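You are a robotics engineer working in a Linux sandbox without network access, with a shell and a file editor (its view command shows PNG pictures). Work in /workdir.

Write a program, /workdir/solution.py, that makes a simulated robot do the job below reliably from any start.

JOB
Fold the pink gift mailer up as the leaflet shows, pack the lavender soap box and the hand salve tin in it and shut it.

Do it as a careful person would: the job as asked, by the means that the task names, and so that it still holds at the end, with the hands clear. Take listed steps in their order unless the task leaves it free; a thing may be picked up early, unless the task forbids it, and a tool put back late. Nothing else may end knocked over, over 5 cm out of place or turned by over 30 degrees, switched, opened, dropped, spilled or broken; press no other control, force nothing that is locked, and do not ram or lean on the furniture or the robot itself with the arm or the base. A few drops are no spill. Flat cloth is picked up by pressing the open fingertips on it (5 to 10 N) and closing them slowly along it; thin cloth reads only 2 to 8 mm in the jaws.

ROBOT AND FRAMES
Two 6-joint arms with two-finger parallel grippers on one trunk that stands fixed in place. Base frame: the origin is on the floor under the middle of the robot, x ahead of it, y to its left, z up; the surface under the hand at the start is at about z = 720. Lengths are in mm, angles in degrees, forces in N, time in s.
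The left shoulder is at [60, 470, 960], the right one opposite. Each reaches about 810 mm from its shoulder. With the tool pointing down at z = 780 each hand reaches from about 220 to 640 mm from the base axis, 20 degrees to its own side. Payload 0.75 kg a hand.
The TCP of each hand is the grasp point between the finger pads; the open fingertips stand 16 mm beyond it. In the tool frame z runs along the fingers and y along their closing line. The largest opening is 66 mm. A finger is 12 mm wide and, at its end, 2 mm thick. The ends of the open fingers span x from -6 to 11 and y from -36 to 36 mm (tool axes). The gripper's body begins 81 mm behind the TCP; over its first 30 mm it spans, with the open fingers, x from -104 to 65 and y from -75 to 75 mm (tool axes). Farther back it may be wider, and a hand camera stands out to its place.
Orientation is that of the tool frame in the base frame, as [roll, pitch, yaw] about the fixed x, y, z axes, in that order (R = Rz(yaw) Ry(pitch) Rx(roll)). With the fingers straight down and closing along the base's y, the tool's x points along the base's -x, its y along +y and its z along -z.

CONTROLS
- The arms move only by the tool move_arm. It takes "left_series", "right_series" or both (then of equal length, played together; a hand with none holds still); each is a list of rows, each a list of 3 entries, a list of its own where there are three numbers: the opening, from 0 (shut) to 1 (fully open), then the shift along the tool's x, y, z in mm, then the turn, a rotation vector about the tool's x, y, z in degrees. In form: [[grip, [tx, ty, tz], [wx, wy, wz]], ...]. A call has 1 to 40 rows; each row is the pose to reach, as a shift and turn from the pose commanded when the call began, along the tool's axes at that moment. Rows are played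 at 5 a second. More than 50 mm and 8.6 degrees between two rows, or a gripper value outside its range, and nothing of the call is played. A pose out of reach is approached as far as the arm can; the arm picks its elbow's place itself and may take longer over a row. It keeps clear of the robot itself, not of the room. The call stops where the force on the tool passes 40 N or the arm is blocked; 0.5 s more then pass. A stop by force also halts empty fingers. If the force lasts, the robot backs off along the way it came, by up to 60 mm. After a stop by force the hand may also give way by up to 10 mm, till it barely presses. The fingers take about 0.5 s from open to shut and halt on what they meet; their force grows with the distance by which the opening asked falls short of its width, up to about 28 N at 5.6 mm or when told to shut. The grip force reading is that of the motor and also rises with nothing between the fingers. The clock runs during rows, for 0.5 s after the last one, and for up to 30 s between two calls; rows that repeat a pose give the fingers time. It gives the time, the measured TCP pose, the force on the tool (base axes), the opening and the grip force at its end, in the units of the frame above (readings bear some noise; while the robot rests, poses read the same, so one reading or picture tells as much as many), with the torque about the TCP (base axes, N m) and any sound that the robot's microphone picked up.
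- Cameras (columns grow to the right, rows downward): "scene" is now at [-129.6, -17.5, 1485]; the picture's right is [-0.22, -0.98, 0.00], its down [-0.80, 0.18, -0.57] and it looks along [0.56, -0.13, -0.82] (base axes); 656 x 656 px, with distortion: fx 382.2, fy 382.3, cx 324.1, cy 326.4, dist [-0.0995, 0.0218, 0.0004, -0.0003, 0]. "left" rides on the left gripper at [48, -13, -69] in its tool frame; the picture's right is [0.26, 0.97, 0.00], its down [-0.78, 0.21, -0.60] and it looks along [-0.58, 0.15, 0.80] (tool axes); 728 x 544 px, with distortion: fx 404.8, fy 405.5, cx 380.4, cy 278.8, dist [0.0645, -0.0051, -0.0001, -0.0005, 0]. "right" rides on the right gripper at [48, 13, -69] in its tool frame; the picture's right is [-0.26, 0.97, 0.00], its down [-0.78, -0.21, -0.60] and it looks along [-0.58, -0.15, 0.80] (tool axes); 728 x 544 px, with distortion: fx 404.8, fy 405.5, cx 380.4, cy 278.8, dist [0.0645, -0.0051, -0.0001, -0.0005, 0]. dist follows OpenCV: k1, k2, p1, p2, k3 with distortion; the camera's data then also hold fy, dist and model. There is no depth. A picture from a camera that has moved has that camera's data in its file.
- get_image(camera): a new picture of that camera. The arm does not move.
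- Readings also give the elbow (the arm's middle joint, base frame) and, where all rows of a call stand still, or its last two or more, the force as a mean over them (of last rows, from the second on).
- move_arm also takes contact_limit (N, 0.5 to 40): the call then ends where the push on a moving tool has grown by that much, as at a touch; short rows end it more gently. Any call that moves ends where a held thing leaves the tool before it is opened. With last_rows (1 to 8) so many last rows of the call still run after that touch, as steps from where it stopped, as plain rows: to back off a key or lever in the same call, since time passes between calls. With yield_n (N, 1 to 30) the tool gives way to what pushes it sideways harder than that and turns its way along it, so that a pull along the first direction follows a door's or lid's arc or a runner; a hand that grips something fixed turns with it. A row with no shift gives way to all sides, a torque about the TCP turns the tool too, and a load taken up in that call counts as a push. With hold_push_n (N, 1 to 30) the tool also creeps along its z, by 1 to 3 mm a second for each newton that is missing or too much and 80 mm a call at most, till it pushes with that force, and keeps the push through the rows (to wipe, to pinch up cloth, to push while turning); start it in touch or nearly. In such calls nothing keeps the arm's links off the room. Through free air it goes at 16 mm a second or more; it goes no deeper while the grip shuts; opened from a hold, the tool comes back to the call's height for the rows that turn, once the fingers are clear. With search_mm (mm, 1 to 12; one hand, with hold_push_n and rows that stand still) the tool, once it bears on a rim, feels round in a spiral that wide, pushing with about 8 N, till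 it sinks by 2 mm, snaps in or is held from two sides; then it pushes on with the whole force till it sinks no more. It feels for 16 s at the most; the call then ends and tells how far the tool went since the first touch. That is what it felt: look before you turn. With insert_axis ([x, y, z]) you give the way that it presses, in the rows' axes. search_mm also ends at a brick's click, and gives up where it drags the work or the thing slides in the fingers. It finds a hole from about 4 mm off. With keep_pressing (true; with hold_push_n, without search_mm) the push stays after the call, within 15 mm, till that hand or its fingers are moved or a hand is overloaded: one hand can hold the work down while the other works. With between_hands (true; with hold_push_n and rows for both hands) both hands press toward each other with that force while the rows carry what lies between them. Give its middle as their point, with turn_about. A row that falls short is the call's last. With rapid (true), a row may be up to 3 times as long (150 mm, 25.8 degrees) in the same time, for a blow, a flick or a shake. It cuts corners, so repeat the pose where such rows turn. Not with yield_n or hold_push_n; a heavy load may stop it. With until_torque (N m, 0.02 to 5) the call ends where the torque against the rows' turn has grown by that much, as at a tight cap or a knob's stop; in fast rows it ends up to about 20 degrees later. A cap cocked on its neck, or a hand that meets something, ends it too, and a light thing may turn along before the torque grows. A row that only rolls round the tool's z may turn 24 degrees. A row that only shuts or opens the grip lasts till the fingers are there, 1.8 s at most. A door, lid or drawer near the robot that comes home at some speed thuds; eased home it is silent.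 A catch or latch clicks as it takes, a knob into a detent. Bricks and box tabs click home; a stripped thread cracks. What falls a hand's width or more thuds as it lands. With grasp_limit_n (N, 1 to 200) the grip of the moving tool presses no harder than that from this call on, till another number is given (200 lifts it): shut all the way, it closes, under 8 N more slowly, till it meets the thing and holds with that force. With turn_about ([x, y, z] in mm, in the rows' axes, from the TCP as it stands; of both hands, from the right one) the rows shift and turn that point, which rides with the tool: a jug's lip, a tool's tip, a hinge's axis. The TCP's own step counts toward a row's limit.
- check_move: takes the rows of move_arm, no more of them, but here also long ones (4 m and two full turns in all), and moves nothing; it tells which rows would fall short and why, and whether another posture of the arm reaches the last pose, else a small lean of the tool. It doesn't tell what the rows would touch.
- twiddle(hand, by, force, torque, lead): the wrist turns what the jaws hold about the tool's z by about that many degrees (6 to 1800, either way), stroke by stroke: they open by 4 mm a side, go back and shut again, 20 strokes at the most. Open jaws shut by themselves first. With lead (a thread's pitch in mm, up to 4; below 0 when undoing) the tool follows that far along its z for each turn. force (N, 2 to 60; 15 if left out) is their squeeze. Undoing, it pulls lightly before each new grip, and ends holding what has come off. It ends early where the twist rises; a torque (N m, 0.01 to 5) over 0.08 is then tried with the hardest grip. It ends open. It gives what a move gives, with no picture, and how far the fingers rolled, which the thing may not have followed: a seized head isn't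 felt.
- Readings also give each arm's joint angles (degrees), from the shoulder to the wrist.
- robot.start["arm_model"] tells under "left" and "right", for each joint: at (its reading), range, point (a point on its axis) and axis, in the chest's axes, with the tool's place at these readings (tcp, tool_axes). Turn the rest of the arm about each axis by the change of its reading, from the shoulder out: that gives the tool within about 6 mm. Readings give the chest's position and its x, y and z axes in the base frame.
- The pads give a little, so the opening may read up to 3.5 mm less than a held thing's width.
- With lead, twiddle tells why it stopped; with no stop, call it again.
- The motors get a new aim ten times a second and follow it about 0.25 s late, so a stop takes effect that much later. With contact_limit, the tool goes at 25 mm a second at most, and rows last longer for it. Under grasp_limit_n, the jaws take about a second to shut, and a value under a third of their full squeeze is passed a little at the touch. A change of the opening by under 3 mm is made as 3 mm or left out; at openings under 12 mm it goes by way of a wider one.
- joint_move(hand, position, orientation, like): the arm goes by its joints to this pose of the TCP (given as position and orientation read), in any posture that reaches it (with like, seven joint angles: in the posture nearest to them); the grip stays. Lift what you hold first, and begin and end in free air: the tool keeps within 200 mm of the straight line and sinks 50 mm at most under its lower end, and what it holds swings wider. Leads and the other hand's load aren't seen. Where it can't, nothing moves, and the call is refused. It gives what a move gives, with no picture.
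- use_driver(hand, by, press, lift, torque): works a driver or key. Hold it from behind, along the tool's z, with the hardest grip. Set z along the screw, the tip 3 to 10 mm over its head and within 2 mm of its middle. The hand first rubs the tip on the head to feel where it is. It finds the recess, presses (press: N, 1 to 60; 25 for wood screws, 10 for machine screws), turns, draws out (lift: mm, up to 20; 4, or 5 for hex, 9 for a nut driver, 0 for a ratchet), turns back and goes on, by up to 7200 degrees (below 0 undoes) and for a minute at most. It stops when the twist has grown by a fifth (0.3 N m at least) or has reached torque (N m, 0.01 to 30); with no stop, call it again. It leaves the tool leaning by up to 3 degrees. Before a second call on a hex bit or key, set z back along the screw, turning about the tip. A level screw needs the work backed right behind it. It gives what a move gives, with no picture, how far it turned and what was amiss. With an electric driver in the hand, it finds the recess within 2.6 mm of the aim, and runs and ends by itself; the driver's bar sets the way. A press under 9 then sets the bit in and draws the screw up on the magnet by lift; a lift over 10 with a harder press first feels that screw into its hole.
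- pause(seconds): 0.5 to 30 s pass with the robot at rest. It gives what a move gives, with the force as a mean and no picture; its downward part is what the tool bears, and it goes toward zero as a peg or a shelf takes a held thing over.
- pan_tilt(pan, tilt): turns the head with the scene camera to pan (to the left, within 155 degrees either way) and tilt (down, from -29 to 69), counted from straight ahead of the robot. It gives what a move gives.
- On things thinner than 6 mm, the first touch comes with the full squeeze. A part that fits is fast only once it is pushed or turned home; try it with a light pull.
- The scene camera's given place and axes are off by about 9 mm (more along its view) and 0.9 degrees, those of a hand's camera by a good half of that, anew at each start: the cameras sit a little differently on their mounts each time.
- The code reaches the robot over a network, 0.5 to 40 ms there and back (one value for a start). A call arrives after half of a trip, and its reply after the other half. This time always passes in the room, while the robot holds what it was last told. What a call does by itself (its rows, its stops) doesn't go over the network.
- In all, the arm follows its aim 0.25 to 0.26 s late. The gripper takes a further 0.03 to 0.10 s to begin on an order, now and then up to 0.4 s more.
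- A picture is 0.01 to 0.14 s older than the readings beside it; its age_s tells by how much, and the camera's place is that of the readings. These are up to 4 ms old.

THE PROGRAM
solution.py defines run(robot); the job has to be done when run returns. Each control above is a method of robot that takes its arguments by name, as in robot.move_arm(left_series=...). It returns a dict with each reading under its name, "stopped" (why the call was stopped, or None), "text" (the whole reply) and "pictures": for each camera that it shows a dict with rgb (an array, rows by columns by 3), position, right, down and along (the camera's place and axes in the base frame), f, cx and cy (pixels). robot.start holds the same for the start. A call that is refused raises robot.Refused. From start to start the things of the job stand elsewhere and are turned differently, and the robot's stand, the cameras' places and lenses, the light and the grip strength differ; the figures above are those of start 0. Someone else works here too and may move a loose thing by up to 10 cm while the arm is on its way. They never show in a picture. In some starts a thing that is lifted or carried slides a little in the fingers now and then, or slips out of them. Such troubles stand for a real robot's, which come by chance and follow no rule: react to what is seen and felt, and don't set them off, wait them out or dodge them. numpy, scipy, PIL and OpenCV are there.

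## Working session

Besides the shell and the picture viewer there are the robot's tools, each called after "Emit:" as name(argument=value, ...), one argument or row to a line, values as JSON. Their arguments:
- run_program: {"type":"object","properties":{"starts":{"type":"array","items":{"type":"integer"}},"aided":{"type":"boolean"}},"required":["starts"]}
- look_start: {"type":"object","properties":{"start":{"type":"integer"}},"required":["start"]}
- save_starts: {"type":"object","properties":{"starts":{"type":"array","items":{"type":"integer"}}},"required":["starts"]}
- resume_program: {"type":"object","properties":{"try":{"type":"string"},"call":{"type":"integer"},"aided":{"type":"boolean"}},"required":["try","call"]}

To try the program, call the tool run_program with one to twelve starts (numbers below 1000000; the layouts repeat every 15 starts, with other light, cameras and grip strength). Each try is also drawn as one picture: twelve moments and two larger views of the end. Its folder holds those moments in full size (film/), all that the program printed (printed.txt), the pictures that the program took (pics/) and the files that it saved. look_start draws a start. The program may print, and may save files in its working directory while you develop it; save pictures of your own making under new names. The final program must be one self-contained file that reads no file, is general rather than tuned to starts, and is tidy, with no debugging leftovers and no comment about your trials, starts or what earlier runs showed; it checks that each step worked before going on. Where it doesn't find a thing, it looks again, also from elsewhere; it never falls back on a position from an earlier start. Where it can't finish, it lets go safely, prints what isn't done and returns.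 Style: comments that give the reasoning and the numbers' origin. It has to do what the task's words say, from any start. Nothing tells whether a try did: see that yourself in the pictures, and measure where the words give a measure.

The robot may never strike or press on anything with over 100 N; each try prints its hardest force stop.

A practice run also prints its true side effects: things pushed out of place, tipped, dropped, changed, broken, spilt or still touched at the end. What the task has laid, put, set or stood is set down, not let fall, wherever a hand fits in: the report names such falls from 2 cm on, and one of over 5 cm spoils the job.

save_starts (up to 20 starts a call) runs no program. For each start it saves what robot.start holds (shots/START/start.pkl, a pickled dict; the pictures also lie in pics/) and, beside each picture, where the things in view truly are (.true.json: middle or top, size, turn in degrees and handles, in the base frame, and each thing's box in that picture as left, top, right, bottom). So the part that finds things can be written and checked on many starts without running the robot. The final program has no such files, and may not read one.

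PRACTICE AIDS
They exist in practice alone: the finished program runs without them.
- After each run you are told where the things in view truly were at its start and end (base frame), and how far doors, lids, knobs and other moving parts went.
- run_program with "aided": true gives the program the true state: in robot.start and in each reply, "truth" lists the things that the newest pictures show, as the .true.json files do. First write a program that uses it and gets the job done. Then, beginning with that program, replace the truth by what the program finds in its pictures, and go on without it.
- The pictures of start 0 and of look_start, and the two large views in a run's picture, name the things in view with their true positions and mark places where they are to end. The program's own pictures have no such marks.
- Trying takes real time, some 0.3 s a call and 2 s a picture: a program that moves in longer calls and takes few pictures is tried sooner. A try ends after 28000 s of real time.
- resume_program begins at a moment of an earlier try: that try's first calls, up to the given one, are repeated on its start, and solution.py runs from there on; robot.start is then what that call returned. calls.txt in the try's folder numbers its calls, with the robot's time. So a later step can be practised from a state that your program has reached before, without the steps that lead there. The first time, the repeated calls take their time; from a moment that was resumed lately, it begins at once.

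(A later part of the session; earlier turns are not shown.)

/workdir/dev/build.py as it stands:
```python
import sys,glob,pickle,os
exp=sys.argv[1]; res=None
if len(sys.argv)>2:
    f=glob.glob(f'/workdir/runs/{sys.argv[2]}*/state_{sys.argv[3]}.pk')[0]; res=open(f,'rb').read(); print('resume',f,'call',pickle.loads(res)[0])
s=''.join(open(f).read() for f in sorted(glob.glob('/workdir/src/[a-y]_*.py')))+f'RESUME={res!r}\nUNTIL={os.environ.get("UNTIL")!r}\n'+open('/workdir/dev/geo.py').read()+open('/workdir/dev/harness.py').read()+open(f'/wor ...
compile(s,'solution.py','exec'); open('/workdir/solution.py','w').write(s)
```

```bash
cd /workdir && cat src/e_job.py src/h_run.py dev/e40.py && sed -n 1,250p src/f_fold.py
```

```text
# Head directions (pan, tilt): the first has the work place and the tray in the picture's middle.
HEAD = [(-10, 57), (25, 50), (-45, 50), (0, 69)]


class Watcher(Hands):
    """Keeps track of the mailer with the cameras."""

    mailer = None
    scene_pose = None

    def look(self, arm):
        return View(self.ask("get_image", camera=arm.name)["pictures"][arm.name], arm.camera())

    def scene(self):
        return View(self.ask("get_image", camera="scene")["pictures"]["scene"], self.scene_pose, thin=3)

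    def look_at(self, arm, target, attitudes):
        """A picture of target by a hand's camera, in the first of these attitudes that is in reach, or None."""
        for R in attitudes:
            for distance in (230, 260, 290):
                tip = viewpoint(arm, target, R, distance)
                if tip[2] > 790 and clear_of_deck(tip, R) and arm.joints(tip, R, 1) is not None:
                    self.play({arm: self.swing(arm, tip, R, 1.0)})
                    return self.look(arm)
        return None

    def seek_blank(self):
        """The flat blank as the scene camera sees it before it is calibrated, and that view."""
        self.scene_pose = None
        for pan, tilt in HEAD:
            self.call("pan_tilt", pan=pan, tilt=tilt)
            view = self.scene()
            blank = find_blank(view)
            if blank is not None:
                blank, agreement = fit_mailer(view, blank, {})
                # The camera's own error, not yet known, makes up to half of the outline miss by a pixel.
                if agreement > 0.3:
                    return blank, view
        raise Failed("the flat mailer is not to be seen")

    def calibrate(self):
        """Finds the errors of both arms and of the scene camera, with the flat blank as the target."""
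        self.go_home(*self.arms)
        self.mailer = before = self.seek_blank()[0]
        survey = []
        for arm in self.arms:
            for angles in SURVEY:
                view = self.look_at(arm, before.at(0, 20), [attitude(arm, *angles)])
                if view is not None:
                    survey.append((arm, arm.q, view))
            self.go_home(arm)
        after, scene = self.seek_blank()
        check(np.abs(after.place - before.place).max() < 2, "the mailer was moved during calibration")
        # Pictures that cannot be matched at first often can once the larger errors are known.
        for _ in range(2):
            shots = []
            for arm, q, view in survey:
                view.pose = arm.camera(q)
                pose = locate_camera(view, self.mailer)
                shots += [(arm, q, pose)] if pose else []
            check(shots, "the hands' cameras did not find the mailer")
            self.mailer, misses = fit_errors(self.arms, shots, self.mailer)
        D("calibrated", len(survey), len(shots), misses.round(1), self.left.errors.round(1), self.right.errors.round(1))
        for arm in self.arms:
            agreeing = sum(shot[0] is arm and miss < 2 for shot, miss in zip(shots, misses))
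            check(agreeing >= 4, f"the {arm.name} camera saw too little of the mailer")
        carry_camera(scene, after, self.mailer)
        check(fit_camera(scene, self.mailer, (4, 3, 2, 2)), "the scene camera could not be calibrated")
        self.scene_pose = scene.pose

    def expect(self, folds):
        self.mailer = self.mailer.folded(folds)

    def update(self, doubts=None):
        """Finds the mailer anew and gives its folds. doubts: panels, each with the angles that it may be at.

        Panels that move together are named together. Where they are hidden, the first choice is taken."""
        doubts = doubts or {}
        view = self.scene()
        # The hands shift it by a centimetre or so; someone else may have moved it by ten.
        for span, turn in (15, 5), (120, 40):
            m = search(view, self.mailer, span, turn)
            for names, choices in doubts.items():
                m = likeliest(view, m, [dict(zip(names.split(", "), np.atleast_1d(angles))) for angles in choices])
            # The back wall carries the tall lid, so its angle shows well in every picture.
            measured = dict.fromkeys(", ".join(("back", *doubts)).split(", "), 6.0)
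            fitted, agreement = fit_mailer(view, search(view, m, 12, 4, 4), dict.fromkeys(CREASES, 2.0) | measured)
            D(f"   see {fitted.place} {agreement:.2f}", {name: round(fitted.folds[name]) for name in measured}, V(self, fitted))
            if agreement > 0.6:
                self.mailer = Mailer(*fitted.place, m.folds | {name: fitted.folds[name] for name in measured})
                return self.mailer.folds
        raise Failed("the mailer is not to be seen as it should be")


# ---------------------------------------------------------------- the job


def steps_of(job):
    """The leaflet's steps, with the packing put in while the box is still wide open."""
    left, right = job.arms
    return [("finding the mailer", job.calibrate),
            ("the back wall", job.raise_back),
            ("the front wall", job.raise_front),
            ("the right ears", job.fold_ears, right),
            ("the left ears", job.fold_ears, left),
            ("the right wall", job.roll_side, right),
            ("the left wall", job.roll_side, left),
            ("packing the soap", job.pack, SOAP),
            ("packing the tin", job.pack, TIN),
            ("the right wing", job.fold_wing, right),
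            ("the left wing", job.fold_wing, left),
            ("shutting the lid", job.shut)]


def attempt(job, step, *arguments):
    """Runs a step up to four times; each begins by looking how things stand. Gives the last trouble, or None."""
    for _ in range(4):
        try:
            return step(*arguments)
        except Failed as why:
            trouble = why
            F(job, why)
        with suppress(Failed):
            job.withdraw()
    return trouble


def run(robot):
    job = Packer(robot)
    steps = steps_of(job)
    for k, (_, *step) in enumerate(steps):
        trouble = attempt(job, *step)
        if trouble:
            print(f"Stopped because {trouble}. Not done: {', '.join(name for name, *_ in steps[k:])}.")
            return
    with suppress(Failed):
        job.go_home(*job.arms)
    print("The mailer is folded, packed and shut.")

def run(robot):
    j=begin(robot); names='cal back front rears lears right left soap tin rwing lwing shut'.split()
    try:
        for k,(name,*step) in enumerate(steps_of(j)):
            if k<getattr(j,'done',0): continue
            if RESUME and getattr(j,'fails',0) and not hasattr(j,'resumed'): j.resumed=1; j.fails=0; j.withdraw()
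            t=attempt(j,*step)
            if t: print('GAVE UP',name,t); return
            j.done=k+1; T(j,'DONE '+name); mark(j,names[k])
            if names[k]==UNTIL: return
        j.go_home(*j.arms)
    except Stop as e: print('STOP',e)
# ---------------------------------------------------------------- folding the walls

# Places (x, y, yaw) of the mailer at which the wrists reach what they have to: to start the back ear,
# to roll the back wall over, for the other walls, and to pack. At yaw -90 the lid points away from the robot.
NEAR = (297.0, 18.0, -90.0)
MIDDLE = (352.0, 10.0, -95.0)
WORK = (402.0, 15.0, -90.0)
PACK = (385.0, -15.0, -90.0)
ANY_ANGLE = range(0, 101, 10)
# How a side flap's outer wall, top and inner wall rest: flat, once stood up, once rolled over, and done.
SIDE_FOLDS = [(0, 0, 0), (45, 10, 12), (51, 45, 58), (90, 90, 90)]


def spring(angle, length):
    """Torque (N mm) of a crease of this length while it is folded to this angle; it yields from 12 degrees on."""
    return 0.0138 * length * min(angle, 12 + 0.44 * (angle - 12))


def sink(R, grip):
    """How far the lowest corner of the fingers' ends lies below their middle."""
    return 6 * abs(R[2, 0]) + (grip * OPENING / 2 + 2) * abs(R[2, 1])


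class Folder(Watcher):
    """Folds the walls. A crease springs back to about 0.56 of what it was folded past 12 degrees, so each is overfolded."""

    def other(self, arm):
        return self.left if arm is self.right else self.right

    def tool(self, toward_wrist, closing, camera):
        """Tool frame from directions in the mailer's frame; the camera comes on the side given."""
        m = self.mailer
        R = aim(-m.way(*toward_wrist), m.way(*closing))
        return R if R[:, 0] @ m.way(*camera) > 0 else R @ rot(180 * Z)

    def lies_at(self, place, shift, turn):
        off = self.mailer.place - place
        return np.hypot(*off[:2]) < shift and abs(off[2]) < turn

    def press(self, arm, u, v, R, grip=0.0, force=17.0, above=60, w=CARD):
        """Holds the mailer down with the fingertips at (u, v); left to itself it slides at under 1 N."""
        spot = self.mailer.at(u, v, w + sink(R, grip))
        self.play({arm: self.reach(arm, spot + 6 * Z, R, grip, above * Z)})
        self.go(arm, (spot,), (None, None, None, -6 * Z), step=3)
        tip, A = arm.pose()
        if grip:
            # Both fingertips are to bear alike, so a slant of the line between them is taken out.
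            R = rot(np.degrees(A[2, 1]) * unit(np.cross(Z, A[:, 1]))) @ R
        self.go(arm, (vec(*spot[:2], tip[2]), R, None, -force * Z), step=3)
        D(f"   press {arm.name} h {tip[2] - spot[2]:.1f} slant {66 * A[2, 1]:.1f} F {arm.force}")

    def hold_flap(self, arm):
        """Holds the mailer by the flat side wall on this hand's side; open fingers keep it from turning."""
        s = -arm.side
        self.press(arm, 153 * s, 0, self.tool((0.68 * s, 0, 0.73), (0, 1, 0), (s, 0, -1)), 1.0, 18)

    def leave_flap(self, arm):
        self.let_go(arm, (arm.goal[0] + self.mailer.way(-arm.side, 0, 1) * 90,))

    def drag(self, place):
        """Slides the mailer under the fingertips of both hands, which press on its flat side walls."""
        m = self.mailer
        spots = {arm: vec(-135 * arm.side, -8, CARD) for arm in self.arms}
        # Near the robot the hands lean forward, so that their bodies stay clear of the deck.
        tools = {arm: attitude(arm, 25, np.interp(m.at(*spots[arm])[0], (220, 330), (30, 5)), 0) for arm in self.arms}
        for arm in self.arms:
            spots[arm][2] += sink(tools[arm], 0)
        self.play({arm: self.reach(arm, m.at(*spots[arm]) + 6 * Z, tools[arm], 0.0, vec(0, 50 * arm.side, 60))
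                   for arm in self.arms})
        self.both(*[[(m.at(*spots[arm]),), (None, None, None, -10 * Z)] for arm in self.arms], step=3)
        # The fingertips slip by about a tenth of the way, and the table holds back with 3.5 N at each.
        way = 1.1 * (place - m.place)
        count = int(max(np.hypot(*way[:2]), 2.4 * abs(way[2])) / 2.5) + 1
        places = [m.moved(m.place + way * k / count) for k in range(count + 1)]
        self.play({arm: [(b.at(*spot), tools[arm], 0.0, -10 * Z + 3.5 * unit(b.at(*spot) - a.at(*spot)))
                         for a, b in zip(places, places[1:])] for arm, spot in spots.items()})
        self.both(*[[(arm.pose()[0], None, None, -10 * Z), (None, None, None, 0), (arm.pose()[0] + 10 * Z,),
                     (arm.pose()[0] + vec(0, 100 * arm.side, 70),)] for arm in self.arms])
        self.mailer = m.moved(place)

    def bring(self, place):
        for _ in range(4):
            if self.lies_at(place, 8, 3.5):
                return
            self.drag(place)
            self.update()
        check(self.lies_at(place, 8, 3.5), "the mailer could not be slid to its place")

    def nail(self, out, lean, camera, opening=OPENING, aside=(0, 0)):
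        """Tool frame that leans out over an edge, and the way from the outer fingertip to the tips' middle."""
        o = vec(*out, 0)
        R = self.tool(o * sin(lean) + Z * cos(lean) + vec(*aside, 0), o * cos(lean) - Z * sin(lean), camera)
        return R, -np.sign(R[:, 1] @ self.mailer.way(*o)) * R[:, 1] * opening / 2

    def nip(self, arm, edge, out, camera, tilt, aside=(0, 0)):
        """Starts a flat panel's crease, since no finger gets under card that lies on the table.

        One fingertip stands just behind the crease, the other squeezes the cut edge, and the hand tips back
        on the first. The edge then stays some 8 mm off the table."""
        m = self.mailer
        o = m.way(*out, 0)
        heel = m.at(*edge, CARD + 6 * np.hypot(*aside)) - OPENING * o

        def at(lean, off=0.0, up=0.0):
            R, nail = self.nail(out, lean, camera, aside=aside)
            return heel - nail + off * o + up * Z, R

        self.play({arm: self.reach(arm, *at(4.5, 5, 8), 1.0, 50 * Z)})
        # At 4.5 degrees the outer fingertip hangs 5.2 mm below the inner one, which so clears the card.
        self.go(arm, at(4.5, 5, 2.2), (*at(4.5, -1, 2.2), None, -1.5 * o), (), step=3)
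        arm.bearing = arm.goal[1].T @ (heel - at(4.5)[0])
        self.go(arm, at(2.2, -1), (None, None, None, -15 * Z - 0.5 * o), step=3)
        # 6.5 N carry the edge up by friction, and are far from buckling the card.
        self.go(arm, (None, None, 0.0), (), (), at(1.6, -1), (), (), grasp_limit_n=6.5)
        T(self, "nipped", arm)
        self.go(arm, *[at(a, -1) for a in (1, 0.3, -0.5, -2, -4, *np.arange(-8, -tilt, -6), -tilt)])
        T(self, "tilted", arm)
        held = arm.width
        self.call("pause", seconds=3)
        self.go(arm, (None, None, 1.0), (None, None, None, 0), at(-tilt, 5, 8), at(0, 7, 25), grasp_limit_n=200)
        arm.bearing = np.zeros(3)
        # With the panel between them the fingers stay over 55 mm apart.
        check(held > 48, "the fingers slid over the card's edge")

    def ear_grasp(self, wall, under=0.0, back=0.0, ear=None):
        """Pose that holds the right back ear while the back wall is folded so far.

        The ear is bent in at first, to keep the hand off the table, and out at last, for the same reason.
        At first the hand is also rolled ahead by 11 degrees, which keeps the wrist inside its range."""
        ear = np.interp(wall, (12, 100, 155), (50, 0, -55)) if ear is None else ear
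        R, t = self.mailer.folded({"back": wall, "right back ear": ear}).frame("right back ear")
        d = vec(cos(30), sin(30), 0)
        return t + R @ (vec(112, 90, CARD / 2 + under) + back * d), aim(-R @ d, R @ Z) @ rot(np.interp(wall, (12, 50), (-11, 0)) * Z)

    def start_back_ear(self):
        arm, other = self.right, self.left
        self.bring(NEAR)
        self.hold_flap(other)
        self.update()
        self.nip(arm, (144.9, 86), (1, 0), (0, -1, 0), 30, (0, -0.12))
        self.go(arm, (arm.goal[0] + vec(0, -60, 60),))
        self.leave_flap(other)
        check(self.update({"right back ear": ANY_ANGLE})["right back ear"] > 9, "the back ear still lies flat")

    def take_low_ear(self):
        """Gets hold of the right back ear; the long lid makes the flat back wall too heavy to start by its edge."""
        arm, other = self.right, self.left
        self.bring(MIDDLE)
        mark(self, "moved")
        self.press(other, -20, 40, self.tool((-0.6, -0.1, 0.8), (0, 1, 0), (-1, 0, -1)))
        self.update()
        m, R = self.mailer, self.ear_grasp(12)[1]
        # With the fingers half open, the lower one runs along the table and under the ear's edge.
        low = m.at(112, 90, 3.5) + np.sign(R[2, 1]) * R[:, 1] * OPENING / 4
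        d = m.way(cos(15), sin(15), 0)
        start = low + 45 * d
        self.bend_wrist(arm, start + vec(-30, -90, 140), R, -1)
        self.play({arm: self.reach(arm, start + 5 * Z, R, 0.5, 50 * Z)})
        self.go(arm, (start,), (start - 15 * d, None, None, -2 * d), (start - 22 * d + 4 * Z,), step=4)
        T(self, "under", arm, expect={"right back ear": 20})
        self.go(arm, (low + 5 * Z, None, None, 0), step=6)
        self.go(arm, (self.ear_grasp(4, 8)[0], None, 0.3), (*self.ear_grasp(12), 0.0), (), step=4)
        T(self, "pinched", arm, other, expect={"right back ear": 50, "back": 12})
        self.let_go(other, (other.goal[0] + m.way(-0.5, 0, 1) * 40,))
        self.hold_flap(other)
        return 12

    def take_raised_ear(self):
        """Gets hold of the right back ear where the back wall is already part of the way up."""
        arm = self.right
        self.bring(MIDDLE)
        self.hold_flap(self.left)
        folds = self.update({"back": ANY_ANGLE, "right back ear": ANY_ANGLE})
        wall, ear = folds["back"], folds["right back ear"]
        tip, R = self.ear_grasp(wall, 0, 60, ear)
        self.bend_wrist(arm, tip + vec(-30, -60, 100), R, -1)
        self.go(arm, (tip, R, 0.6), self.ear_grasp(wall, ear=ear), (None, None, 0.0), ())
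        return wall

    def raise_back(self):
        arm, other = self.right, self.left
        folds = self.update({"back": ANY_ANGLE, "right back ear": ANY_ANGLE})
        wall, ear = folds["back"], folds["right back ear"]
        if wall > 74:
            return
        if wall < 15 and ear < 9:
            self.start_back_ear()
        wall = self.take_low_ear() if wall < 15 and ear < 40 else self.take_raised_ear()
        check(arm.width > 1, "the fingers missed the back ear")
        self.go(arm, *[self.ear_grasp(a) for a in (*np.arange(wall + 8, 145, 10), 150)], step=8)
        T(self, "rolled", arm, expect={"back": 150, "right back ear": -48})
        # The ears' roots bear on the floor from 136 degrees on. Pressed on to 143, the wall comes to rest at 84.
        self.go(arm, (None, None, None, -18 * Z), ())
        T(self, "pressed", arm, expect={"back": 150, "right back ear": -48})
        self.call("pause", seconds=12)
        self.go(arm, (None, None, None, 0), *[self.ear_grasp(a) for a in range(140, 99, -10)],
                self.ear_grasp(86, ear=5), step=10)
        self.go(arm, (None, None, 0.5), self.ear_grasp(86, 0, 60, 5), (self.ear_grasp(86, 0, 60, 5)[0] + vec(0, -60, 100),))
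        self.go_home(arm)
        self.leave_flap(other)
        self.expect({"back": 85, "right back ear": -5, "left back ear": -10})
        check(self.update({"back": ANY_ANGLE})["back"] > 74, "the back wall does not stand")

    def front_push(self, angle, edge_push=0.0):
        """The stop at which the outer finger's flat inside bears on the front wall, folded to this angle."""
        m = self.mailer
        o = m.way(0, -1, 0)
        lean, opening = np.interp(angle, (90, 150), (12, 25)), np.interp(angle, (60, 100), (OPENING, 32))
        R, nail = self.nail((0, -1), lean, (-1, 0, 0), opening)
        ray, normal = o * cos(angle) + Z * sin(angle), Z * cos(angle) - o * sin(angle)
        # The fingertip reaches this far past the wall's edge, so that the edge cannot slip off it.
        depth = np.interp(angle, (9, 45, 75), (7.5, 8, 15))
        along = o * sin(lean) + Z * cos(lean) if angle < 90 - lean else ray
        # The spot lies left of the thumb notch; it moves right as the wall rises, to stay in the wrist's range.
        edge = m.at(np.interp(angle, (15, 70), (-42, -32)), -59.1, CARD / 2) + 62.8 * ray - CARD / 2 * normal
        force = spring(angle, 180) / (62.8 - depth) * normal - edge_push * ray
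        return edge - depth * along + nail, R, opening / OPENING, force

    def raise_front(self):
        arm = self.right
        wall = self.update({"front": ANY_ANGLE})["front"]
        if wall > 70:
            return
        self.bring(WORK)
        self.hold_flap(self.left)
        self.update()
        m, o = self.mailer, self.mailer.way(0, -1, 0)
        if wall < 25:
            self.nip(arm, (55, -121.9), (0, -1), (-1, 0, 0), 32)
            R, nail = self.nail((0, -1), 12, (-1, 0, 0))
            foot = m.at(-42, -121.9, 1.5) + nail
            self.go(arm, (foot + 5 * o + 20 * Z, R), (foot + 5 * o + 10 * Z,))
            self.go(arm, (foot + 4 * o,), (foot - 2 * o, None, None, -3 * o), (), step=5)
            # Low down the finger lifts the edge by friction, so it pushes 2.5 N toward the crease.
            self.go(arm, *[self.front_push(a, np.interp(a, (20, 45), (2.5, 0))) for a in (12, 15, 20, 25, 32, 40, 48)], step=10)
            T(self, "48", arm, self.left, expect={"front": 48})
            wall = 48
        else:
            tip, R, grip, _ = self.front_push(wall)
            self.play({arm: self.reach(arm, tip + 12 * o, R, grip, 60 * Z)})
        self.go(arm, *[self.front_push(a) for a in (*np.arange(wall + 8, 140, 8), 143)], step=10)
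        self.go(arm, (self.front_push(152)[0], None, None, -17 * Z), ())
        self.call("pause", seconds=10)
        T(self, "pressed", arm, expect={"front": 152})
        self.go(arm, *[(*self.front_push(a)[:3], 0) for a in (145, 130, 110, 90, 72)], (m.at(-30, -68, 100),), step=15)
        self.go(arm, (m.at(120, -60, 130),), (m.at(220, -30, 130),))
        self.leave_flap(self.left)
        self.expect({"front": 85, "right front ear": -10, "left front ear": -10})
        check(self.update({"front": ANY_ANGLE})["front"] > 70, "the front wall does not stand")
```

```bash
cd /workdir && sed -n 250,446p src/f_fold.py
```

```text
    def fold_ear(self, arm, wall):
        """Sweeps an ear in with the shut fingertips, low down, where the push does not tip its wall."""
        m, s, e = self.mailer, -arm.side, 1 if wall == "back" else -1
        ear = f"{arm.name} {wall} ear"

        def at(angle, r, force=1.0):
            # As it follows the ear round, the hand turns away from the wall and the lid above it.
            k = np.interp(angle, (45, 135), (0, 1))
            b = k * (28 if e > 0 else -17)
            R = self.tool((s * cos(b), -sin(b), 1.25 - 0.25 * k), (s * sin(b), cos(b), -0.45 * k * (e > 0)), (-s, 0, 1))
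            A, t = m.folded({ear: angle}).frame(ear)
            n = A[:, 2]
            tip = t + A @ vec(s * (89.75 + r), e * 77, 0) - n * (6 * abs(n @ R[:, 0]) + 2 * abs(n @ R[:, 1]))
            return vec(*tip[:2], TABLE + 14), R, 0.0, force * spring(angle, 58) / r * n

        out = m.way(s, 0, 0)
        start, R = at(0, 47)[:2]
        start = start + m.way(0, e, 0) * 32
        self.play({arm: self.reach(arm, start + 25 * out + 15 * Z, R, 0.0, 25 * Z)})
        # Folded to 155 degrees, the ear comes to rest at 80.
        self.go(arm, (start,), *[at(a, np.interp(a, (0, 45, 90, 155), (47, 43, 35, 42))) for a in (*range(0, 151, 15), 155)],
                step=12)
        T(self, ear, arm, expect={ear: 155})
        back = [at(a, r, 0) for a, r in ((135, 43), (115, 45), (95, 47), (75, 48))]
        self.go(arm, *back, (back[-1][0] + 20 * out,), (back[-1][0] + 55 * out + 20 * Z,), step=15)
        self.expect({ear: 82})

    def fold_ears(self, arm):
        walls = {f"{arm.name} {wall} ear": wall for wall in ("back", "front")}
        folds = self.update(dict.fromkeys(walls, (-10, 0, 85)))
        self.bring(WORK)
        self.hold_flap(self.other(arm))
        for ear, wall in walls.items():
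            if folds[ear] < 55:
                self.update()
                self.fold_ear(arm, wall)
        self.leave_flap(self.other(arm))
        self.go(arm, (arm.goal[0] + self.mailer.way(-arm.side, 0, 1) * 60,))
        folds = self.update(dict.fromkeys(walls, (85, 0, -10)))
        check(all(folds[ear] > 45 for ear in walls), f"the {arm.name} ears are not folded in")
        # A folded ear is seen edge on, so the picture tells its angle only roughly.
        self.expect(dict.fromkeys(walls, 82))

    def hold_wall(self, arm, place):
        """Takes hold of a finished side wall and draws the mailer to a place by it."""
        s = -arm.side
        R = self.tool((0, -sin(18), cos(18)), (1, 0, 0), (0, -1, 0))
        self.play({arm: self.reach(arm, self.mailer.at(89.8 * s, -12, 38), R, 24 / OPENING, 55 * Z)})
        self.go(arm, (None, None, 0.0), (), ())
        # Outer wall, ear and inner wall together read 8 mm.
        check(5 < arm.width < 12, f"the fingers missed the {arm.name} wall")
        self.update()
        m, to = self.mailer, self.mailer.moved(place)
        turn = to.R @ m.R.T
        self.go(arm, (to.at(0, 0) + turn @ (arm.goal[0] - m.at(0, 0)), turn @ arm.goal[1]), (None, None, None, -5 * Z),
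                step=10, turn=3)
        self.mailer = to

    def hold_left_ear(self, wall):
        """Pinches a folded ear and presses it down, which stands its wall upright."""
        arm, m = self.left, self.mailer
        # The back ear is held swung out by 20 degrees, which keeps this hand 60 mm away from the other one.
        v, swung, lean = (32, 20, 48) if wall == "back" else (-30, 0, 15)
        R = self.tool((-sin(lean) * sin(swung), -sin(lean) * cos(swung), cos(lean)), (cos(swung), -sin(swung), 0), (0, -1, 0))
        u = -94 - swung / 4
        self.play({arm: self.reach(arm, m.at(u, v, 48), R, 0.5, 55 * Z)})
        self.go(arm, (None, None, 0.0), (), (), grasp_limit_n=6)
        self.go(arm, (m.at(u, 0.7 * v, 39), None, None, -6 * Z), (), step=4)
        T(self, "ear held", arm)
        check(arm.width > 1, f"the fingers missed the left {wall} ear")

    def unhand(self, arm, *stops):
        self.go(arm, (None, None, None, 0), (None, None, 0.45), (arm.goal[0] + 70 * Z,), *stops, grasp_limit_n=200)

    def side_stop(self, arm, u, w, lean, opening=0.0, force=(0, 0)):
        """The stop with the inner fingertip at (u, w), leaning outward; force is outward and upward."""
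        s, m = -arm.side, self.mailer
        closing = vec(s * cos(lean), 0, -sin(lean))
        # Upright, the hand leans to the front as well, to keep its body off the lid.
        front = np.interp(lean, (0, 20, 38, 45), (17, 13, 4, 0)) if opening else 0
        R = self.tool((s * sin(lean) * cos(front), -sin(front), cos(lean) * cos(front)), closing, (0, -1, 0))
        return (m.at(s * u, -15, w) + m.way(*closing) * opening / 2, R, opening / OPENING,
                m.R @ vec(s * force[0], 0, force[1]))

    def curl(self, arm, angle, r, lean):
        """The stop that holds the inner wall at this angle off the outer one, r mm from their crease.

        The outer finger stays at the outer wall, so the hand's squeeze does the folding and the box stays put."""
        u, w = 86.6 - r * sin(angle) - CARD / 2 * cos(angle), 66 - r * cos(angle)
        return self.side_stop(arm, u, w, lean, (95 - u) / cos(lean))

    def start_side(self, arm):
        """Takes a hold on the mailer with the other hand and, if the side flap still lies flat, starts it."""
        s, other, flat = -arm.side, self.other(arm), self.mailer.folds[arm.name + " outer"] < 20
        if arm is self.left:
            self.hold_wall(other, WORK)
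        elif flat:
            self.bring(WORK)
            self.hold_flap(other)
        if flat:
            self.update()
            self.nip(arm, (224.1 * s, -8), (s, 0), (0, 1, 0), 30)
            self.go(arm, (arm.goal[0] + self.mailer.way(s, 0, 1) * 80,))
            self.expect({f"{arm.name} inner": 9})
        if arm is self.right:
            # Held by the far flap, the floor would lift off the table as this wall goes up.
            if flat:
                self.let_go(other, (other.goal[0] + self.mailer.way(-0.3, 0, 1) * 100, None, 0.0))
            self.press(other, -10, -14, self.tool((-0.48, -0.07, 0.87), (0, 1, 0), (1, 0, 1)), above=90)
        self.update()

    def raise_side(self, arm):
        """Stands the side flap up from wherever it rests, and ends astride it with its inner wall over the ears."""
        def at(*stop):
            return self.side_stop(arm, *stop)

        name, outside = arm.name, self.mailer.way(-arm.side, 0, 0.5) * 50
        outer, top = (self.mailer.folds[f"{name} {panel}"] for panel in ("outer", "top"))
        arc = [at(93.2 + r * cos(a), r * sin(a), 50, opening, (-1, 0.4)) for a, r, opening in
               ((20, 118, 0), (32, 115, 0), (45, 112, 0), (60, 110, 0), (75, 108, 10), (88, 104, 25)) if a > min(outer, 50) - 20]
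        if outer < 20:
            self.play({arm: self.reach(arm, *at(232, 8, 37)[:3], 40 * Z)})
            self.go(arm, at(230, 2, 37), at(220, 2, 37, 0, (-2.5, 0)), at(218, 10, 40, 0, (-2.5, 0.4)),
                    at(215, 23, 45, 0, (-2, 0.4)), step=4)
            T(self, "under", arm, expect={f"{name} inner": 20, f"{name} outer": 7})
        else:
            self.play({arm: self.reach(arm, *(arc[0] if top < 30 else at(105, 86, 54, OPENING))[:3], outside)})
        if top < 30:
            self.go(arm, *arc, step=10)
            self.go(arm, at(78, 95, 55, 40), at(68, 84, 56, 48), at(62, 72, 54, 56), step=6)
        else:
            self.go(arm, at(60, 82, 54, OPENING), at(62, 72, 54, 56), step=6)
        T(self, "astride", arm, expect={f"{name} inner": 40, f"{name} top": 50, f"{name} outer": 88})

    def close_side(self, arm):
        """Squeezes the inner wall against the outer one and pushes it down, so that its tabs go into their slots."""
        name = arm.name
        curls = (75, 28, 48), (60, 32, 38), (45, 40, 22), (32, 48, 9), (22, 50, 3)
        self.go(arm, *[self.curl(arm, *g) for g in curls], step=5, turn=5)
        T(self, "curl 22", arm, expect={f"{name} outer": 90, f"{name} inner": 83, f"{name} top": 75})
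        mark(self, "curl" + name)
        self.go(arm, *[self.curl(arm, *g) for g in ((14, 46, 0), (7, 42, 0), (0, 38, 0))], step=3)
        self.go(arm, (None, None, 0.0), (), ())
        T(self, "squeezed", arm, expect={f"{name} outer": 90, f"{name} inner": 110, f"{name} top": 70})
        mark(self, "sq" + name)
        # Outer wall, ear and inner wall read 8 or 9 mm; more means that the tabs drag on the floor. Then the
        # fingers shut again while they rise, which lifts the inner wall a little.
        for _ in range(3):
            if arm.width > 11:
                self.go(arm, (self.curl(arm, 0, 41, 0)[0], None, 22 / OPENING))
                self.go(arm, (self.curl(arm, 0, 35, 0)[0], None, 0.0), (), ())
                T(self, "squeezed again", arm)
        check(6 < arm.width < 12, f"the {name} inner wall does not lie against the outer one")
        # With a light grip the fingers slide down the wall and drag the inner wall along.
        self.go(arm, (), (), (), grasp_limit_n=7)
        self.go(arm, (None, None, None, -10 * Z), (self.curl(arm, 0, 46, 0)[0],), (), step=4)
        T(self, "slid", arm)
        # Should the wall spring open again, only wide open fingers let go of it without lifting the box.
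        self.go(arm, (None, None, None, 0), (None, None, 1.0), (), (arm.goal[0] + self.mailer.way(-arm.side, 0, 4) * 80,),
                grasp_limit_n=200)

    def seat_side(self, arm):
        s, m = -arm.side, self.mailer
        R = self.tool((0.1 * s, -0.34, 1), (1, 0, 0), (0, -1, 0))
        self.play({arm: self.reach(arm, m.at(87 * s, -5, 80), R, 0.0, 20 * Z)})
        self.go(arm, (m.at(87 * s, -5, 68),), (None, None, None, -18 * Z), (), (), step=5)
        T(self, "seated", arm)
        self.let_go(arm, (arm.goal[0] + 50 * Z,), (arm.goal[0] + m.way(s, -0.1, 0.4) * 170,))

    def roll_side(self, arm):
        """Rolls a side wall over the ears till its tabs click into their slots."""
        s, other, outer = -arm.side, self.other(arm), arm.name + " outer"
        side = f"{outer}, {arm.name} top, {arm.name} inner"
        stands = self.update({side: SIDE_FOLDS})[outer] > 75
        if not stands:
            self.start_side(arm)
            self.raise_side(arm)
            self.go(other, (None, None, 0.35 * (other is self.right), 0), (other.goal[0] + 95 * Z,),
                    (self.mailer.at(-130 * s, -30, 130),))
        if arm is self.right:
            # While a wall leans out by 7 degrees or more, its ear stands too high for the side wall to go down.
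            self.hold_left_ear("front")
            self.unhand(other)
            self.hold_left_ear("back")
        else:
            self.go_home(other)
        if not stands:
            self.close_side(arm)
        self.seat_side(arm)
        if arm is self.right:
            self.unhand(other, (self.mailer.at(-250, -30, 150),))
        self.expect({f"{arm.name} back ear": 90, f"{arm.name} front ear": 90, "front": 87, "back": 87})
        check(self.update({side: SIDE_FOLDS[::-1]})[outer] > 75, f"the {arm.name} wall does not stand")
        check(self.clicks, f"the tabs of the {arm.name} wall did not click home")
        self.expect(dict.fromkeys(side.split(", "), 90))
        self.clicks = 0
```

```bash
cd /workdir && cat src/g_pack.py; cat dev/dry.py
```

```text
# ---------------------------------------------------------------- packing and shutting


class Packer(Folder):
    """Packs the gifts and shuts the lid."""

    def settle(self):
        """Finds the made-up box, and draws it to the packing place if it lies too far from there."""
        self.update()
        if not self.lies_at(PACK, 16, 6):
            self.hold_wall(self.right, PACK)
            self.go(self.right, (None, None, 0.35, 0), (self.right.goal[0] + 80 * Z,), (self.mailer.at(220, -30, 130),))
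            self.update()

    def placing(self):
        """The right hand's attitude in the box: it leans to the front, which keeps its body off the lid."""
        return self.tool((0, -sin(20), cos(20)), (1, 0, 0), (0, -1, 0))

    def seek(self, gift):
        """Looks for a gift on the table, then in the box, then with the hand's camera round the box."""
        arm, m = self.right, self.mailer
        found = find_gift(self.scene(), gift)
        if found is not None and np.abs(m.R.T @ (found[0] - m.at(0, 0)))[0] > 90:
            return found
        self.go(arm, (m.at(200, -20, 130), self.placing(), 1.0), (m.at(0, -25, 125),))
        found = find_gift(self.look(arm), gift)
        self.go(arm, (m.at(200, -20, 130),))
        for target in (m.at(170, 0), vec(370, -350, TABLE), vec(270, -250, TABLE)) if found is None else ():
            view = self.look_at(arm, target, [attitude(arm, 10, 10, roll) for roll in (0, 40)])
            found = view and find_gift(view, gift)
            if found is not None:
                break
        check(found is not None, f"the {gift.name} is not to be seen")
        return found

    def is_packed(self, gift, centre, angle):
        """Whether a gift lies in its half of the box, clear of where the wings and the tuck come down."""
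        m = self.mailer
        u, v, _ = m.R.T @ (centre - m.at(0, 0))
        skew = abs(cos(angle - m.yaw)) if gift.length > gift.width else 0
        half_u, half_v = (gift.width + skew * gift.length) / 2, (gift.length + skew * gift.width) / 2
        D(f"   {gift.name} at u {u:.1f} v {v:.1f} skew {skew:.2f}")
        return abs(u - gift.slot) < 24 and abs(u) + half_u < 77 and half_u - abs(u) < 12 and -51 < v - half_v and v + half_v < 60

    def grasp_pose(self, gift, centre, angle):
        """Across the gift's width, in the attitude that suits the arm best; the tips stay 6 mm off the floor."""
        arm, m, placing = self.right, self.mailer, self.placing()

        def ease(R):
            """How far the joints stay from their ends, and the wrist from straight, on the way to the box."""
            q, least = 1, 30
            for pose in [(centre - 75 * R[:, 2], R), (centre, R)] + between((centre, R), (m.at(190, -10, 50), placing), 12):
                q = arm.joints(*pose, q)
                if q is None:
                    return -np.inf
                least = min(least, abs(q[4]), *(q - LOW), *(HIGH - q))
            return least - 0.05 * np.linalg.norm(rotvec(R.T @ placing))

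        in_box = np.abs(m.R.T @ (centre - m.at(0, 0)))[0] < 90
        if gift.length > gift.width:
            turns = [(angle - m.yaw) % 180 - 90, (angle - m.yaw) % 180 + 90][:2 - in_box]
        else:
            turns = [0] if in_box else range(0, 360, 30)
        return centre + 6 * Z, max((rot(turn * Z) @ placing for turn in turns), key=ease)

    def pick(self, gift, centre, angle):
        arm = self.right
        # The gift is looked at again from just above, till it lies where the hand was aimed.
        for _ in range(3):
            tip, R = self.grasp_pose(gift, centre, angle)
            self.play({arm: self.reach(arm, tip - 75 * R[:, 2], R, 1.0, 40 * Z)})
            found = find_gift(self.look(arm), gift)
            check(found is not None, f"the {gift.name} is gone from where it was seen")
            shift = np.linalg.norm(found[0] - centre)
            centre, angle = found
            D(f"   {gift.name} shift {shift:.1f}", centre, round(angle))
            if shift < 15:
                break
        tip, R = self.grasp_pose(gift, centre, angle)
        self.go(arm, (tip - 35 * R[:, 2], R), (tip,), step=15)
        T(self, "at", arm)
        # 8 N hold ten times its weight and do not dent a carton.
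        self.go(arm, (None, None, 0.0), (), (), (), grasp_limit_n=8)
        T(self, "gripped", arm)
        check(abs(arm.width - gift.width) < 5, f"the fingers missed the {gift.name}")
        return arm.pose()[0][2] - FOOT

    def put_in(self, gift, height):
        """Carries the held gift, low while it can, and sets it down in the box; height is the tips' above its foot."""
        arm, m = self.right, self.mailer
        spot = m.at(gift.slot, -5, CARD + height)
        in_box = np.abs(m.R.T @ (arm.goal[0] - m.at(0, 0)))[0] < 90
        # The arm sags by 7 mm out here, which leaves the gift 10 mm over the wall.
        over_wall = [(m.at(190, -10, 45 + height), self.placing()), (m.at(150, -10, 85 + height),), (spot + 82 * Z,)]
        self.go(arm, (arm.goal[0] + 25 * Z,), *[] if in_box else over_wall, step=25)
        T(self, "over", arm)
        if arm.width > gift.width - 8:
            self.go(arm, (spot + 8 * Z, self.placing()), step=15)
            self.go(arm, (spot, None, None, -2 * Z), (), step=3)
            T(self, "down", arm)
        # The fingers open only a little, since the other gift may lie beside them.
        spot = arm.pose()[0] - m.way(np.sign(gift.slot), 0, 0) * 2
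        self.go(arm, (spot, None, (gift.width + 7) / OPENING, 0), (vec(*spot[:2], TABLE + 100),), step=15, grasp_limit_n=200)
        self.go(arm, (m.at(200, -20, 130),))

    def pack(self, gift):
        self.go_home(self.left)
        for _ in range(4):
            self.settle()
            found = self.seek(gift)
            if self.is_packed(gift, *found):
                return
            self.put_in(gift, self.pick(gift, *found))
        raise Failed(f"the {gift.name} does not lie in the box")

    def beside(self, arm, lean, camera):
        """Fingers that point at the lid's edge from the side, one before it and one behind."""
        return self.tool((-arm.side * cos(lean), 0, sin(lean)), (0, 1, 0), (0, 0, camera))

    def pinch_tuck(self, arm):
        R = self.beside(arm, 25, 1)
        self.play({arm: self.reach(arm, self.mailer.on("tuck", -60 * arm.side, 277, CARD / 2), R, 0.5, -90 * R[:, 2])})
        self.go(arm, (None, None, 0.0), (), (None, None, None, -8 * Z))
        T(self, "pinched", arm)
        check(arm.width > 1, "the fingers missed the tuck")

    def unpinch(self, arm):
        self.go(arm, (None, None, None, 0), (None, None, 0.5), (arm.goal[0] - 130 * arm.goal[1][:, 2],))

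    def fold_wing(self, arm):
        """While the other hand holds the lid, one finger folds a wing right over and squeezes it against the other."""
        s, other, wing = -arm.side, self.other(arm), arm.name + " wing"
        self.settle()
        self.go_home(*self.arms)
        self.pinch_tuck(other)
        self.update()
        m, R = self.mailer, self.beside(arm, 15, -1)
        A, t = m.frame("lid")
        hinge, o, n = t + A @ vec(81.7 * s, 190, CARD / 2), s * A[:, 0], A[:, 2]
        off = m.way(s, 0, 0.2) * 60

        def at(along, ahead, opening, force=2.0):
            """The front fingertip so far out from the crease and before the lid."""
            normal = unit(n * along - o * ahead)
            return hinge + along * o + (ahead - opening / 2) * n, R, opening / OPENING, force * normal

        self.play({arm: self.reach(arm, *at(36, -22, 10)[:3], off)})
        sweep = (36, 0, 25), (36, 18, 42), (32, 37, 58), (18, 46, 64), (2, 48, 64), (-20, 43, 56), (-35, 26, 34)
        # Squeezed flat on the lid, the wing comes to rest at 90 degrees.
        self.go(arm, *[at(*k) for k in sweep], (hinge - 36 * o + n * CARD / 2, None, 0.0, 0), (), step=10)
        T(self, f"{wing} squeezed", arm, expect={wing: 178})
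        layers = arm.width
        self.go(arm, at(-33, 30, 45, 0), at(-15, 47, 64, 0), at(10, 48, 64, 0), at(30, 45, 64, 0), step=12)
        self.go(arm, (arm.goal[0] + 2 * off,))
        self.unpinch(other)
        # Lid and wing together read 6 mm, the lid alone 2.
        check(layers > 4, f"the fingers missed the {wing}")
        self.expect({wing: 90})
        check(self.update({wing: (90, 0)})[wing] > 60, f"the {wing} is not folded in")
        self.expect({wing: 90})

    def fold_tuck(self):
        """Folds the tuck to 100 degrees only. It rests at 56, and its spring against the front wall keeps the lid shut."""
        arm = self.right
        self.pinch_tuck(arm)
        m = self.mailer
        A, t = m.frame("tuck")
        spot, R = A.T @ (arm.goal[0] - t), A.T @ arm.goal[1]

        def at(angle):
            A, t = m.folded({"tuck": angle}).frame("tuck")
            return t + A @ spot, A @ R, None, 0

        self.go(arm, *[at(a) for a in range(0, 101, 10)], turn=5)
        T(self, "tuck 100", arm, expect={"tuck": 100})
        self.call("pause", seconds=6)
        self.go(arm, *[at(a) for a in range(90, 59, -10)])
        self.unpinch(arm)
        self.go(arm, (m.at(200, 20, 240),))
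        self.expect({"tuck": 56})
        check(self.update({"tuck": (56, 0)})["tuck"] > 35, "the tuck is not folded")

    def lid_hand(self, tilt):
        """The right hand's attitude astride the lid, and the way from its back finger to its front one."""
        lean = np.interp(tilt, (-48, 0, 20), (60, 25, 14))
        R = self.tool((sin(lean), -cos(lean) * sin(tilt), cos(lean) * cos(tilt)), (0, cos(tilt), sin(tilt)), (-1, 0, 0))
        return R, self.mailer.way(0, -cos(tilt), -sin(tilt))

    def lid_push(self, angle, tilt, v=220, opening=OPENING, gap=0.0, force=1.0):
        """The stop with the back fingertip on the lid, which is folded to this angle."""
        R, ahead = self.lid_hand(tilt)
        A, t = self.mailer.folded({"lid": angle}).frame("lid")
        back = t + A @ vec(0, v, -gap - 6 * abs(A[:, 2] @ R[:, 0]))
        return back + ahead * opening / 2, R, opening / OPENING, force * A[:, 2]

    def ridge_pinch(self, angle, fold):
        """The stop with one fingertip on the lid and one on the tuck, so that the opening sets the fold between them."""
        R, ahead = self.lid_hand(min(angle + fold / 2 - 90, 18))
        m = self.mailer.folded({"lid": angle, "tuck": fold})
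        front, n = m.on("tuck", 0, 269), m.frame("lid")[0][:, 2]
        opening = (front - m.on("lid", 0, 200)) @ n / (ahead @ n)
        force = np.interp(fold, (60, 100), (0.5, 2.2)) * m.frame("tuck")[0][:, 2]
        return front - ahead * opening / 2, R, opening / OPENING, force

    def lid_angle(self):
        """How far the lid is down. From the front a lid that is ajar has the outline of a shut one, so a hand looks from the side."""
        m = self.mailer
        view = self.look_at(self.right, m.at(40, 0, 70), [attitude(self.right, 35, 0, roll) for roll in (90, 60)])
        check(view is not None, "the lid cannot be looked at")
        self.mailer = likeliest(view, m, [{"lid": angle} for angle in range(0, 91, 10)])
        self.expect({"tuck": max(56, self.mailer.folds["lid"])})
        D("   lid", self.mailer.folds["lid"])
        return self.mailer.folds["lid"]

    def shut(self):
        arm, other = self.right, self.left
        self.settle()
        # The left hand's open fingers hold the box down by the outer edge of its left wall, clear of the lid.
        R = self.tool((-sin(35), 0, cos(35)), (0, 1, 0), (1, 0, 1))
        self.press(other, -94.5, -18, R, 1.0, 15, w=65.8 - 6 * sin(35))
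        folds = self.update()
        if folds["tuck"] < 35:
            self.fold_tuck()
        mark(self, "flaps")
        m = self.mailer
        if m.folds["lid"] < 30:
            self.play({arm: self.reach(arm, *self.lid_push(0, -48, gap=8)[:3], m.way(0.3, 0.5, 0.8) * 70)})
            self.go(arm, *[self.lid_push(a, a - 50) for a in (0, 10, 20, 30, 40, 48)], step=6)
        else:
            self.play({arm: self.reach(arm, *self.lid_push(m.folds["lid"], -2, gap=5)[:3], 50 * Z)})
        T(self, "lid 48", arm, other, expect={"lid": 48})
        self.expect({"lid": 55})
        # The tuck's edge clears the front wall only if it is folded past 110 degrees while the lid passes 60.
        self.go(arm, *[self.ridge_pinch(48, a) for a in (60, 70, 80, 90, 97, 104, 111, 118)], step=5)
        T(self, "tuck 118", arm, expect={"lid": 48, "tuck": 118})
        self.go(arm, *[self.ridge_pinch(*k) for k in ((54, 118), (60, 118), (65, 116), (70, 112))], step=5)
        T(self, "in", arm, expect={"lid": 70, "tuck": 112})
        self.go(arm, self.lid_push(71, 14, 195, 52), *[self.lid_push(a, 10, 195) for a in (74, 80, 88)], step=6)
        self.go(arm, self.lid_push(90, 10, 195, force=4), ())
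        T(self, "press", arm, expect={"lid": 90, "tuck": 90})
        # Time lets the lid's crease creep, so that it springs back the less.
        self.call("pause", seconds=10)
        self.let_go(arm, (arm.goal[0] + 60 * Z,), (arm.goal[0] + m.way(1, 0, 0.5) * 170,))
        self.leave_flap(other)
        self.go_home(other)
        self.expect({"lid": 90, "tuck": 90})
        self.update()
        check(self.lid_angle() > 85, "the lid does not stay shut")


"""Kinematic dry run of solution.py (resume builds only): checks reach and row limits."""
import runpy,pickle,os,sys,numpy as np
from scipy.spatial.transform import Rotation
g=runpy.run_path('/workdir/solution.py'); os.makedirs('/tmp/dry',exist_ok=True); os.chdir('/tmp/dry')
G=g['run'].__globals__; G['DRY']=True
for k in ('BAND','BAND_LOADED','SAG','GIVE'): G[k]=G[k]*0
g=G
st=pickle.load(open('/workdir/shots/12/start.pkl','rb'))
class Fake:
    class Refused(Exception): pass
    def __init__(s):
        n,_,arms=pickle.loads(g['RESUME']); s.arms={}; s.t=0; s.hold=0
        for d in arms:
            a=g['Arm'].__new__(g['Arm']); a.bearing=np.zeros(3); a.__dict__.update(d); s.arms[a.name]=a
        s.start=s.reply()
    def reply(s):
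        r=dict(stopped=None,text='time',pictures=st['pictures'],time=s.t,truth=[])
        for n,a in s.arms.items():
            p,R=a.nominal(a.q); r[n+'_position']=p; r[n+'_orientation']=Rotation.from_matrix(R).as_euler('xyz',degrees=True)
            r[n+'_joint angles']=np.insert(a.q,2,0); r[n+'_gripper_width']=round(max(66*a.grip,s.hold),1); r[n+'_wrist_force']=[0,0,0]; r[n+'_finger_force']=0; r[n+'_wrist_torque']=[0,0,0]
        return r
    def move_arm(s,**kw):
        s.hold={8:50,200:0}.get(kw.get('grasp_limit_n'),s.hold)
        for n,a in s.arms.items():
            if n+'_series' not in kw: continue
            p0,R0=a.command; last=(p0,R0); worst=tight=None
            where=lambda:[f'{x.name}:{x.lineno}' for x in __import__('traceback').extract_stack() if 'solution' in x.filename and x.name not in('send','play','go','call','both','run','attempt')]
            for grip,t,w in kw[n+'_series']:
                p,R=p0+R0@np.array(t),R0@g['rot'](w)
                assert g['rows_for'](last,(p,R),50,8.6)==1,'row too long'
                q=a.solve(p,R,a.q); last=(p,R)
                if np.abs(q-a.q).max()>25: print('  DRY big joint step',n,(q-a.q).round(),q.round(),where())
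                a.way=np.clip(a.way+(q-a.q)/.125,-1,1); a.q=q+g['SAG']*a.torques(q,np.zeros(3))[0]; a.grip=grip
                tip,A=a.pose()
                if not g['clear_of_deck'](tip,A): print('  DRY deck',n,tip.round(),where())
                low=(tip+(g['BODY']-g['TIP'])@A.T)[:,2].min()
                B=tip+(g['BODY']-g['TIP'])@A.T; B=B[(B[:,1]<-262)&(B[:,0]>265)&(B[:,0]<475)]
                if len(B) and B[:,2].min()<752 and (worst is None or B[:,2].min()<worst[2]): worst=B[B[:,2].argmin()].round()
                mg=np.minimum(q-g['LOW'],g['HIGH']-q)
                if mg.min()<1 and (tight is None or mg.min()<tight[0]): tight=mg.min().round(1),q.round()
                if low<724: print('  DRY body low',n,low.round(),tip.round(),where())
            where=lambda:[f'{x.name}:{x.lineno}' for x in __import__('traceback').extract_stack() if 'solution' in x.filename and x.name not in('send','play','go','call','both','run')]
            if worst is not None: print('  DRY tray',n,worst,where())
            if tight is not None: print('  DRY tight',n,*tight,where())
            a.command=last; k=len(kw[n+'_series'])
        s.t+=.5+.2*k
        return s.reply()
    def get_image(s,camera): return s.reply()
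    def pause(s,seconds): return s.reply()
    def pan_tilt(s,**kw): return s.reply()
    def joint_move(s,hand,position,orientation,like=None):
        a=s.arms[hand]; a.command=(np.array(position),Rotation.from_euler('xyz',orientation,degrees=True).as_matrix()); a.q=a.solve(*a.command,a.q if like is None else np.delete(like,2)); return s.reply()
if '-q' in sys.argv: g['run'].__globals__['T']=lambda *a,**k:None
f=Fake()
P=G['Packer']; G['check']=lambda *a:None; P.update=lambda j,*a:j.mailer.folds; P.scene=lambda j:None; P.look=lambda j,a:j
gifts={'purple':(G['vec'](*eval(os.environ.get('SOAP','311,-372')),723),float(os.environ.get('YAW',-88))),'green':(G['vec'](*eval(os.environ.get('TIN','404,-375')),723),0)}
G['find_gift']=lambda v,g:gifts[g.colour]; G['likeliest']=lambda v,m,k,a:m.folded({k:a[-1]}); _put=P.put_in
def put(j,g,h): j.right.width=50; _put(j,g,h); gifts[g.colour]=(j.mailer.at(g.slot,-5,3),0)
P.put_in=put; _b=G['begin']
def b(r):
    j=_b(r); j.done=getattr(j,'done',1); j.clicks=0
    if 'AT' in os.environ: j.mailer=j.mailer.moved(eval(os.environ['AT']))
    return j
G['begin']=b; _sw=P.swing
def sw(j,arm,*a,**k):
    rows=_sw(j,arm,*a,**k); o=j.other(arm); bad=set()
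    for tip,R,grip,_ in rows: bad|=set(G['clash'](j.mailer,tip,R,66*grip,8,(*o.pose(),o.width)))
    if bad: print('  DRY swing',arm.name,sorted(bad)[:6],[f'{x.name}:{x.lineno}' for x in __import__('traceback').extract_stack() if 'solution' in x.filename and x.name not in('reach','attempt','run')])
    return rows
P.swing=sw
if 'MC' in os.environ:
    import io,contextlib,collections,traceback
    fails={}; G['mark']=lambda *a:None; P.swing=_sw; G['T']=lambda *a,**k:None
    n0=int(os.environ['MC'])
    for seed in range(n0,n0+int(os.environ.get('N',20))):
        rng=np.random.default_rng(seed); f=Fake(); j=b(f); U=lambda *s:rng.uniform(-1,1,len(s))*s
        gifts.update(purple=(G['vec'](*(U(25,38)+(323,-382)),723),rng.uniform(0,180)),green=(G['vec'](*(U(22,48)+(412,-355)),723),0))
        for a in j.arms: a.errors=rng.normal(size=17)*G['ERROR_SIZES']*np.r_[1,1,1,1,1,2,np.ones(11)]; a.goal=a.pose(); f.arms[a.name].errors=a.errors
        j.mailer=j.mailer.moved(U(28,38,38)+(327,-15,-91)); _d=P.drag
        def drag(j,place): _d(j,place); j.mailer=j.mailer.moved(place+U(5.6,5.6,3.4))
        P.drag=drag; _h=P.hold_wall
        def hw(j,a,p): _h(j,a,p); j.mailer=j.mailer.moved(j.mailer.place+U(8,8,4))
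        P.hold_wall=hw; _c=P.close_side
        def cs(j,a): _c(j,a); j.mailer=j.mailer.moved(j.mailer.place+U(8,8,4))
        P.close_side=cs; out=io.StringIO()
        for name,step,*args in G['steps_of'](j)[1:]:
            try:
                with contextlib.redirect_stdout(out): step(*args)
            except G['Failed'] as e:
                tb=e.__traceback__; w=[f'{x.name}:{x.lineno}' for x in traceback.extract_tb(tb)][1:-1]
                while tb.tb_next: tb=tb.tb_next
                l=tb.tb_frame.f_locals; a=l.get('arm',l.get('self')); q=a.solve(l['tip']-l['R']@G['TIP'],l['R'],l.get('near',1)) if 'R' in l else None
                print(seed,name,e,w,j.mailer.place,q,a.errors[:6]); break
        for l in out.getvalue().split('\n'):
            if 'DRY' in l: fails.setdefault(' '.join(l.split()[1:3])+' '+l[l.index("['"):],[]).append(' '.join(l[:l.index("['")].split()[3:]))
        P.drag=_d; P.hold_wall=_h; P.close_side=_c
    for k,v in sorted(fails.items()): print(len(v),k.replace("'",''),min(v))
    sys.exit()
try: g['run'](f)
except G['Failed'] as e:
    import traceback; print('FAILED',e,[(x.name,x.lineno) for x in traceback.extract_tb(e.__traceback__)][1:-2]); tb=e.__traceback__
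    while tb.tb_next: tb=tb.tb_next
    l=tb.tb_frame.f_locals
    if 'near' in l and 'tip' in l: a=l.get('arm',l['self']); print('near',l['near'],'solve',a.solve(l['tip']-l['R']@G['TIP'],l['R'],l['near'] if l['near'] is not None else 1))
    sys.exit()
if 1: print('dry ok, time',round(f.t))
```

```bash
cd /workdir && sed -i "s/G\['likeliest'\]=lambda v,m,k,a:m.folded({k:a\[-1\]})/G['likeliest']=lambda v,m,c:m.folded(c[-1])/" dev/dry.py && python3 dev/build.py e40 062 cal && python3 dev/dry.py -q | tail -20; UNTIL=left python3 dev/build.py e40 068_start0 lears
```

```text
resume /workdir/runs/062_start2/state_cal.pk call 31
MARK sqright call 146 t 280.80000000000007
MARK right call 153 t 294.1000000000001
MARK curlleft call 172 t 344.10000000000014
MARK sqleft call 174 t 347.90000000000015
MARK left call 180 t 358.50000000000017
   lavender soap box at u 357.0 v -74.0 skew 1.00
   lavender soap box shift 0.0 [ 311. -372.  723.] -88
   lavender soap box at u -28.0 v -5.0 skew 0.00
MARK soap call 195 t 391.60000000000014
   hand salve tin at u 360.0 v 19.0 skew 0.00
   hand salve tin shift 0.0 [ 404. -375.  723.] 0
   hand salve tin at u 31.0 v -5.0 skew 0.00
MARK tin call 206 t 414.3000000000001
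MARK rwing call 214 t 440.50000000000017
MARK lwing call 222 t 473.1000000000002
  DRY swing left ['f-/left wing:5', 'f-/left wing:7', 'f-/left wing:8'] ['shut:1562', 'press:939']
MARK flaps call 232 t 496.60000000000025
   lid 90
MARK shut call 243 t 530.6000000000001
dry ok, time 535
resume /workdir/runs/068_start0/state_lears.pk call 139
```

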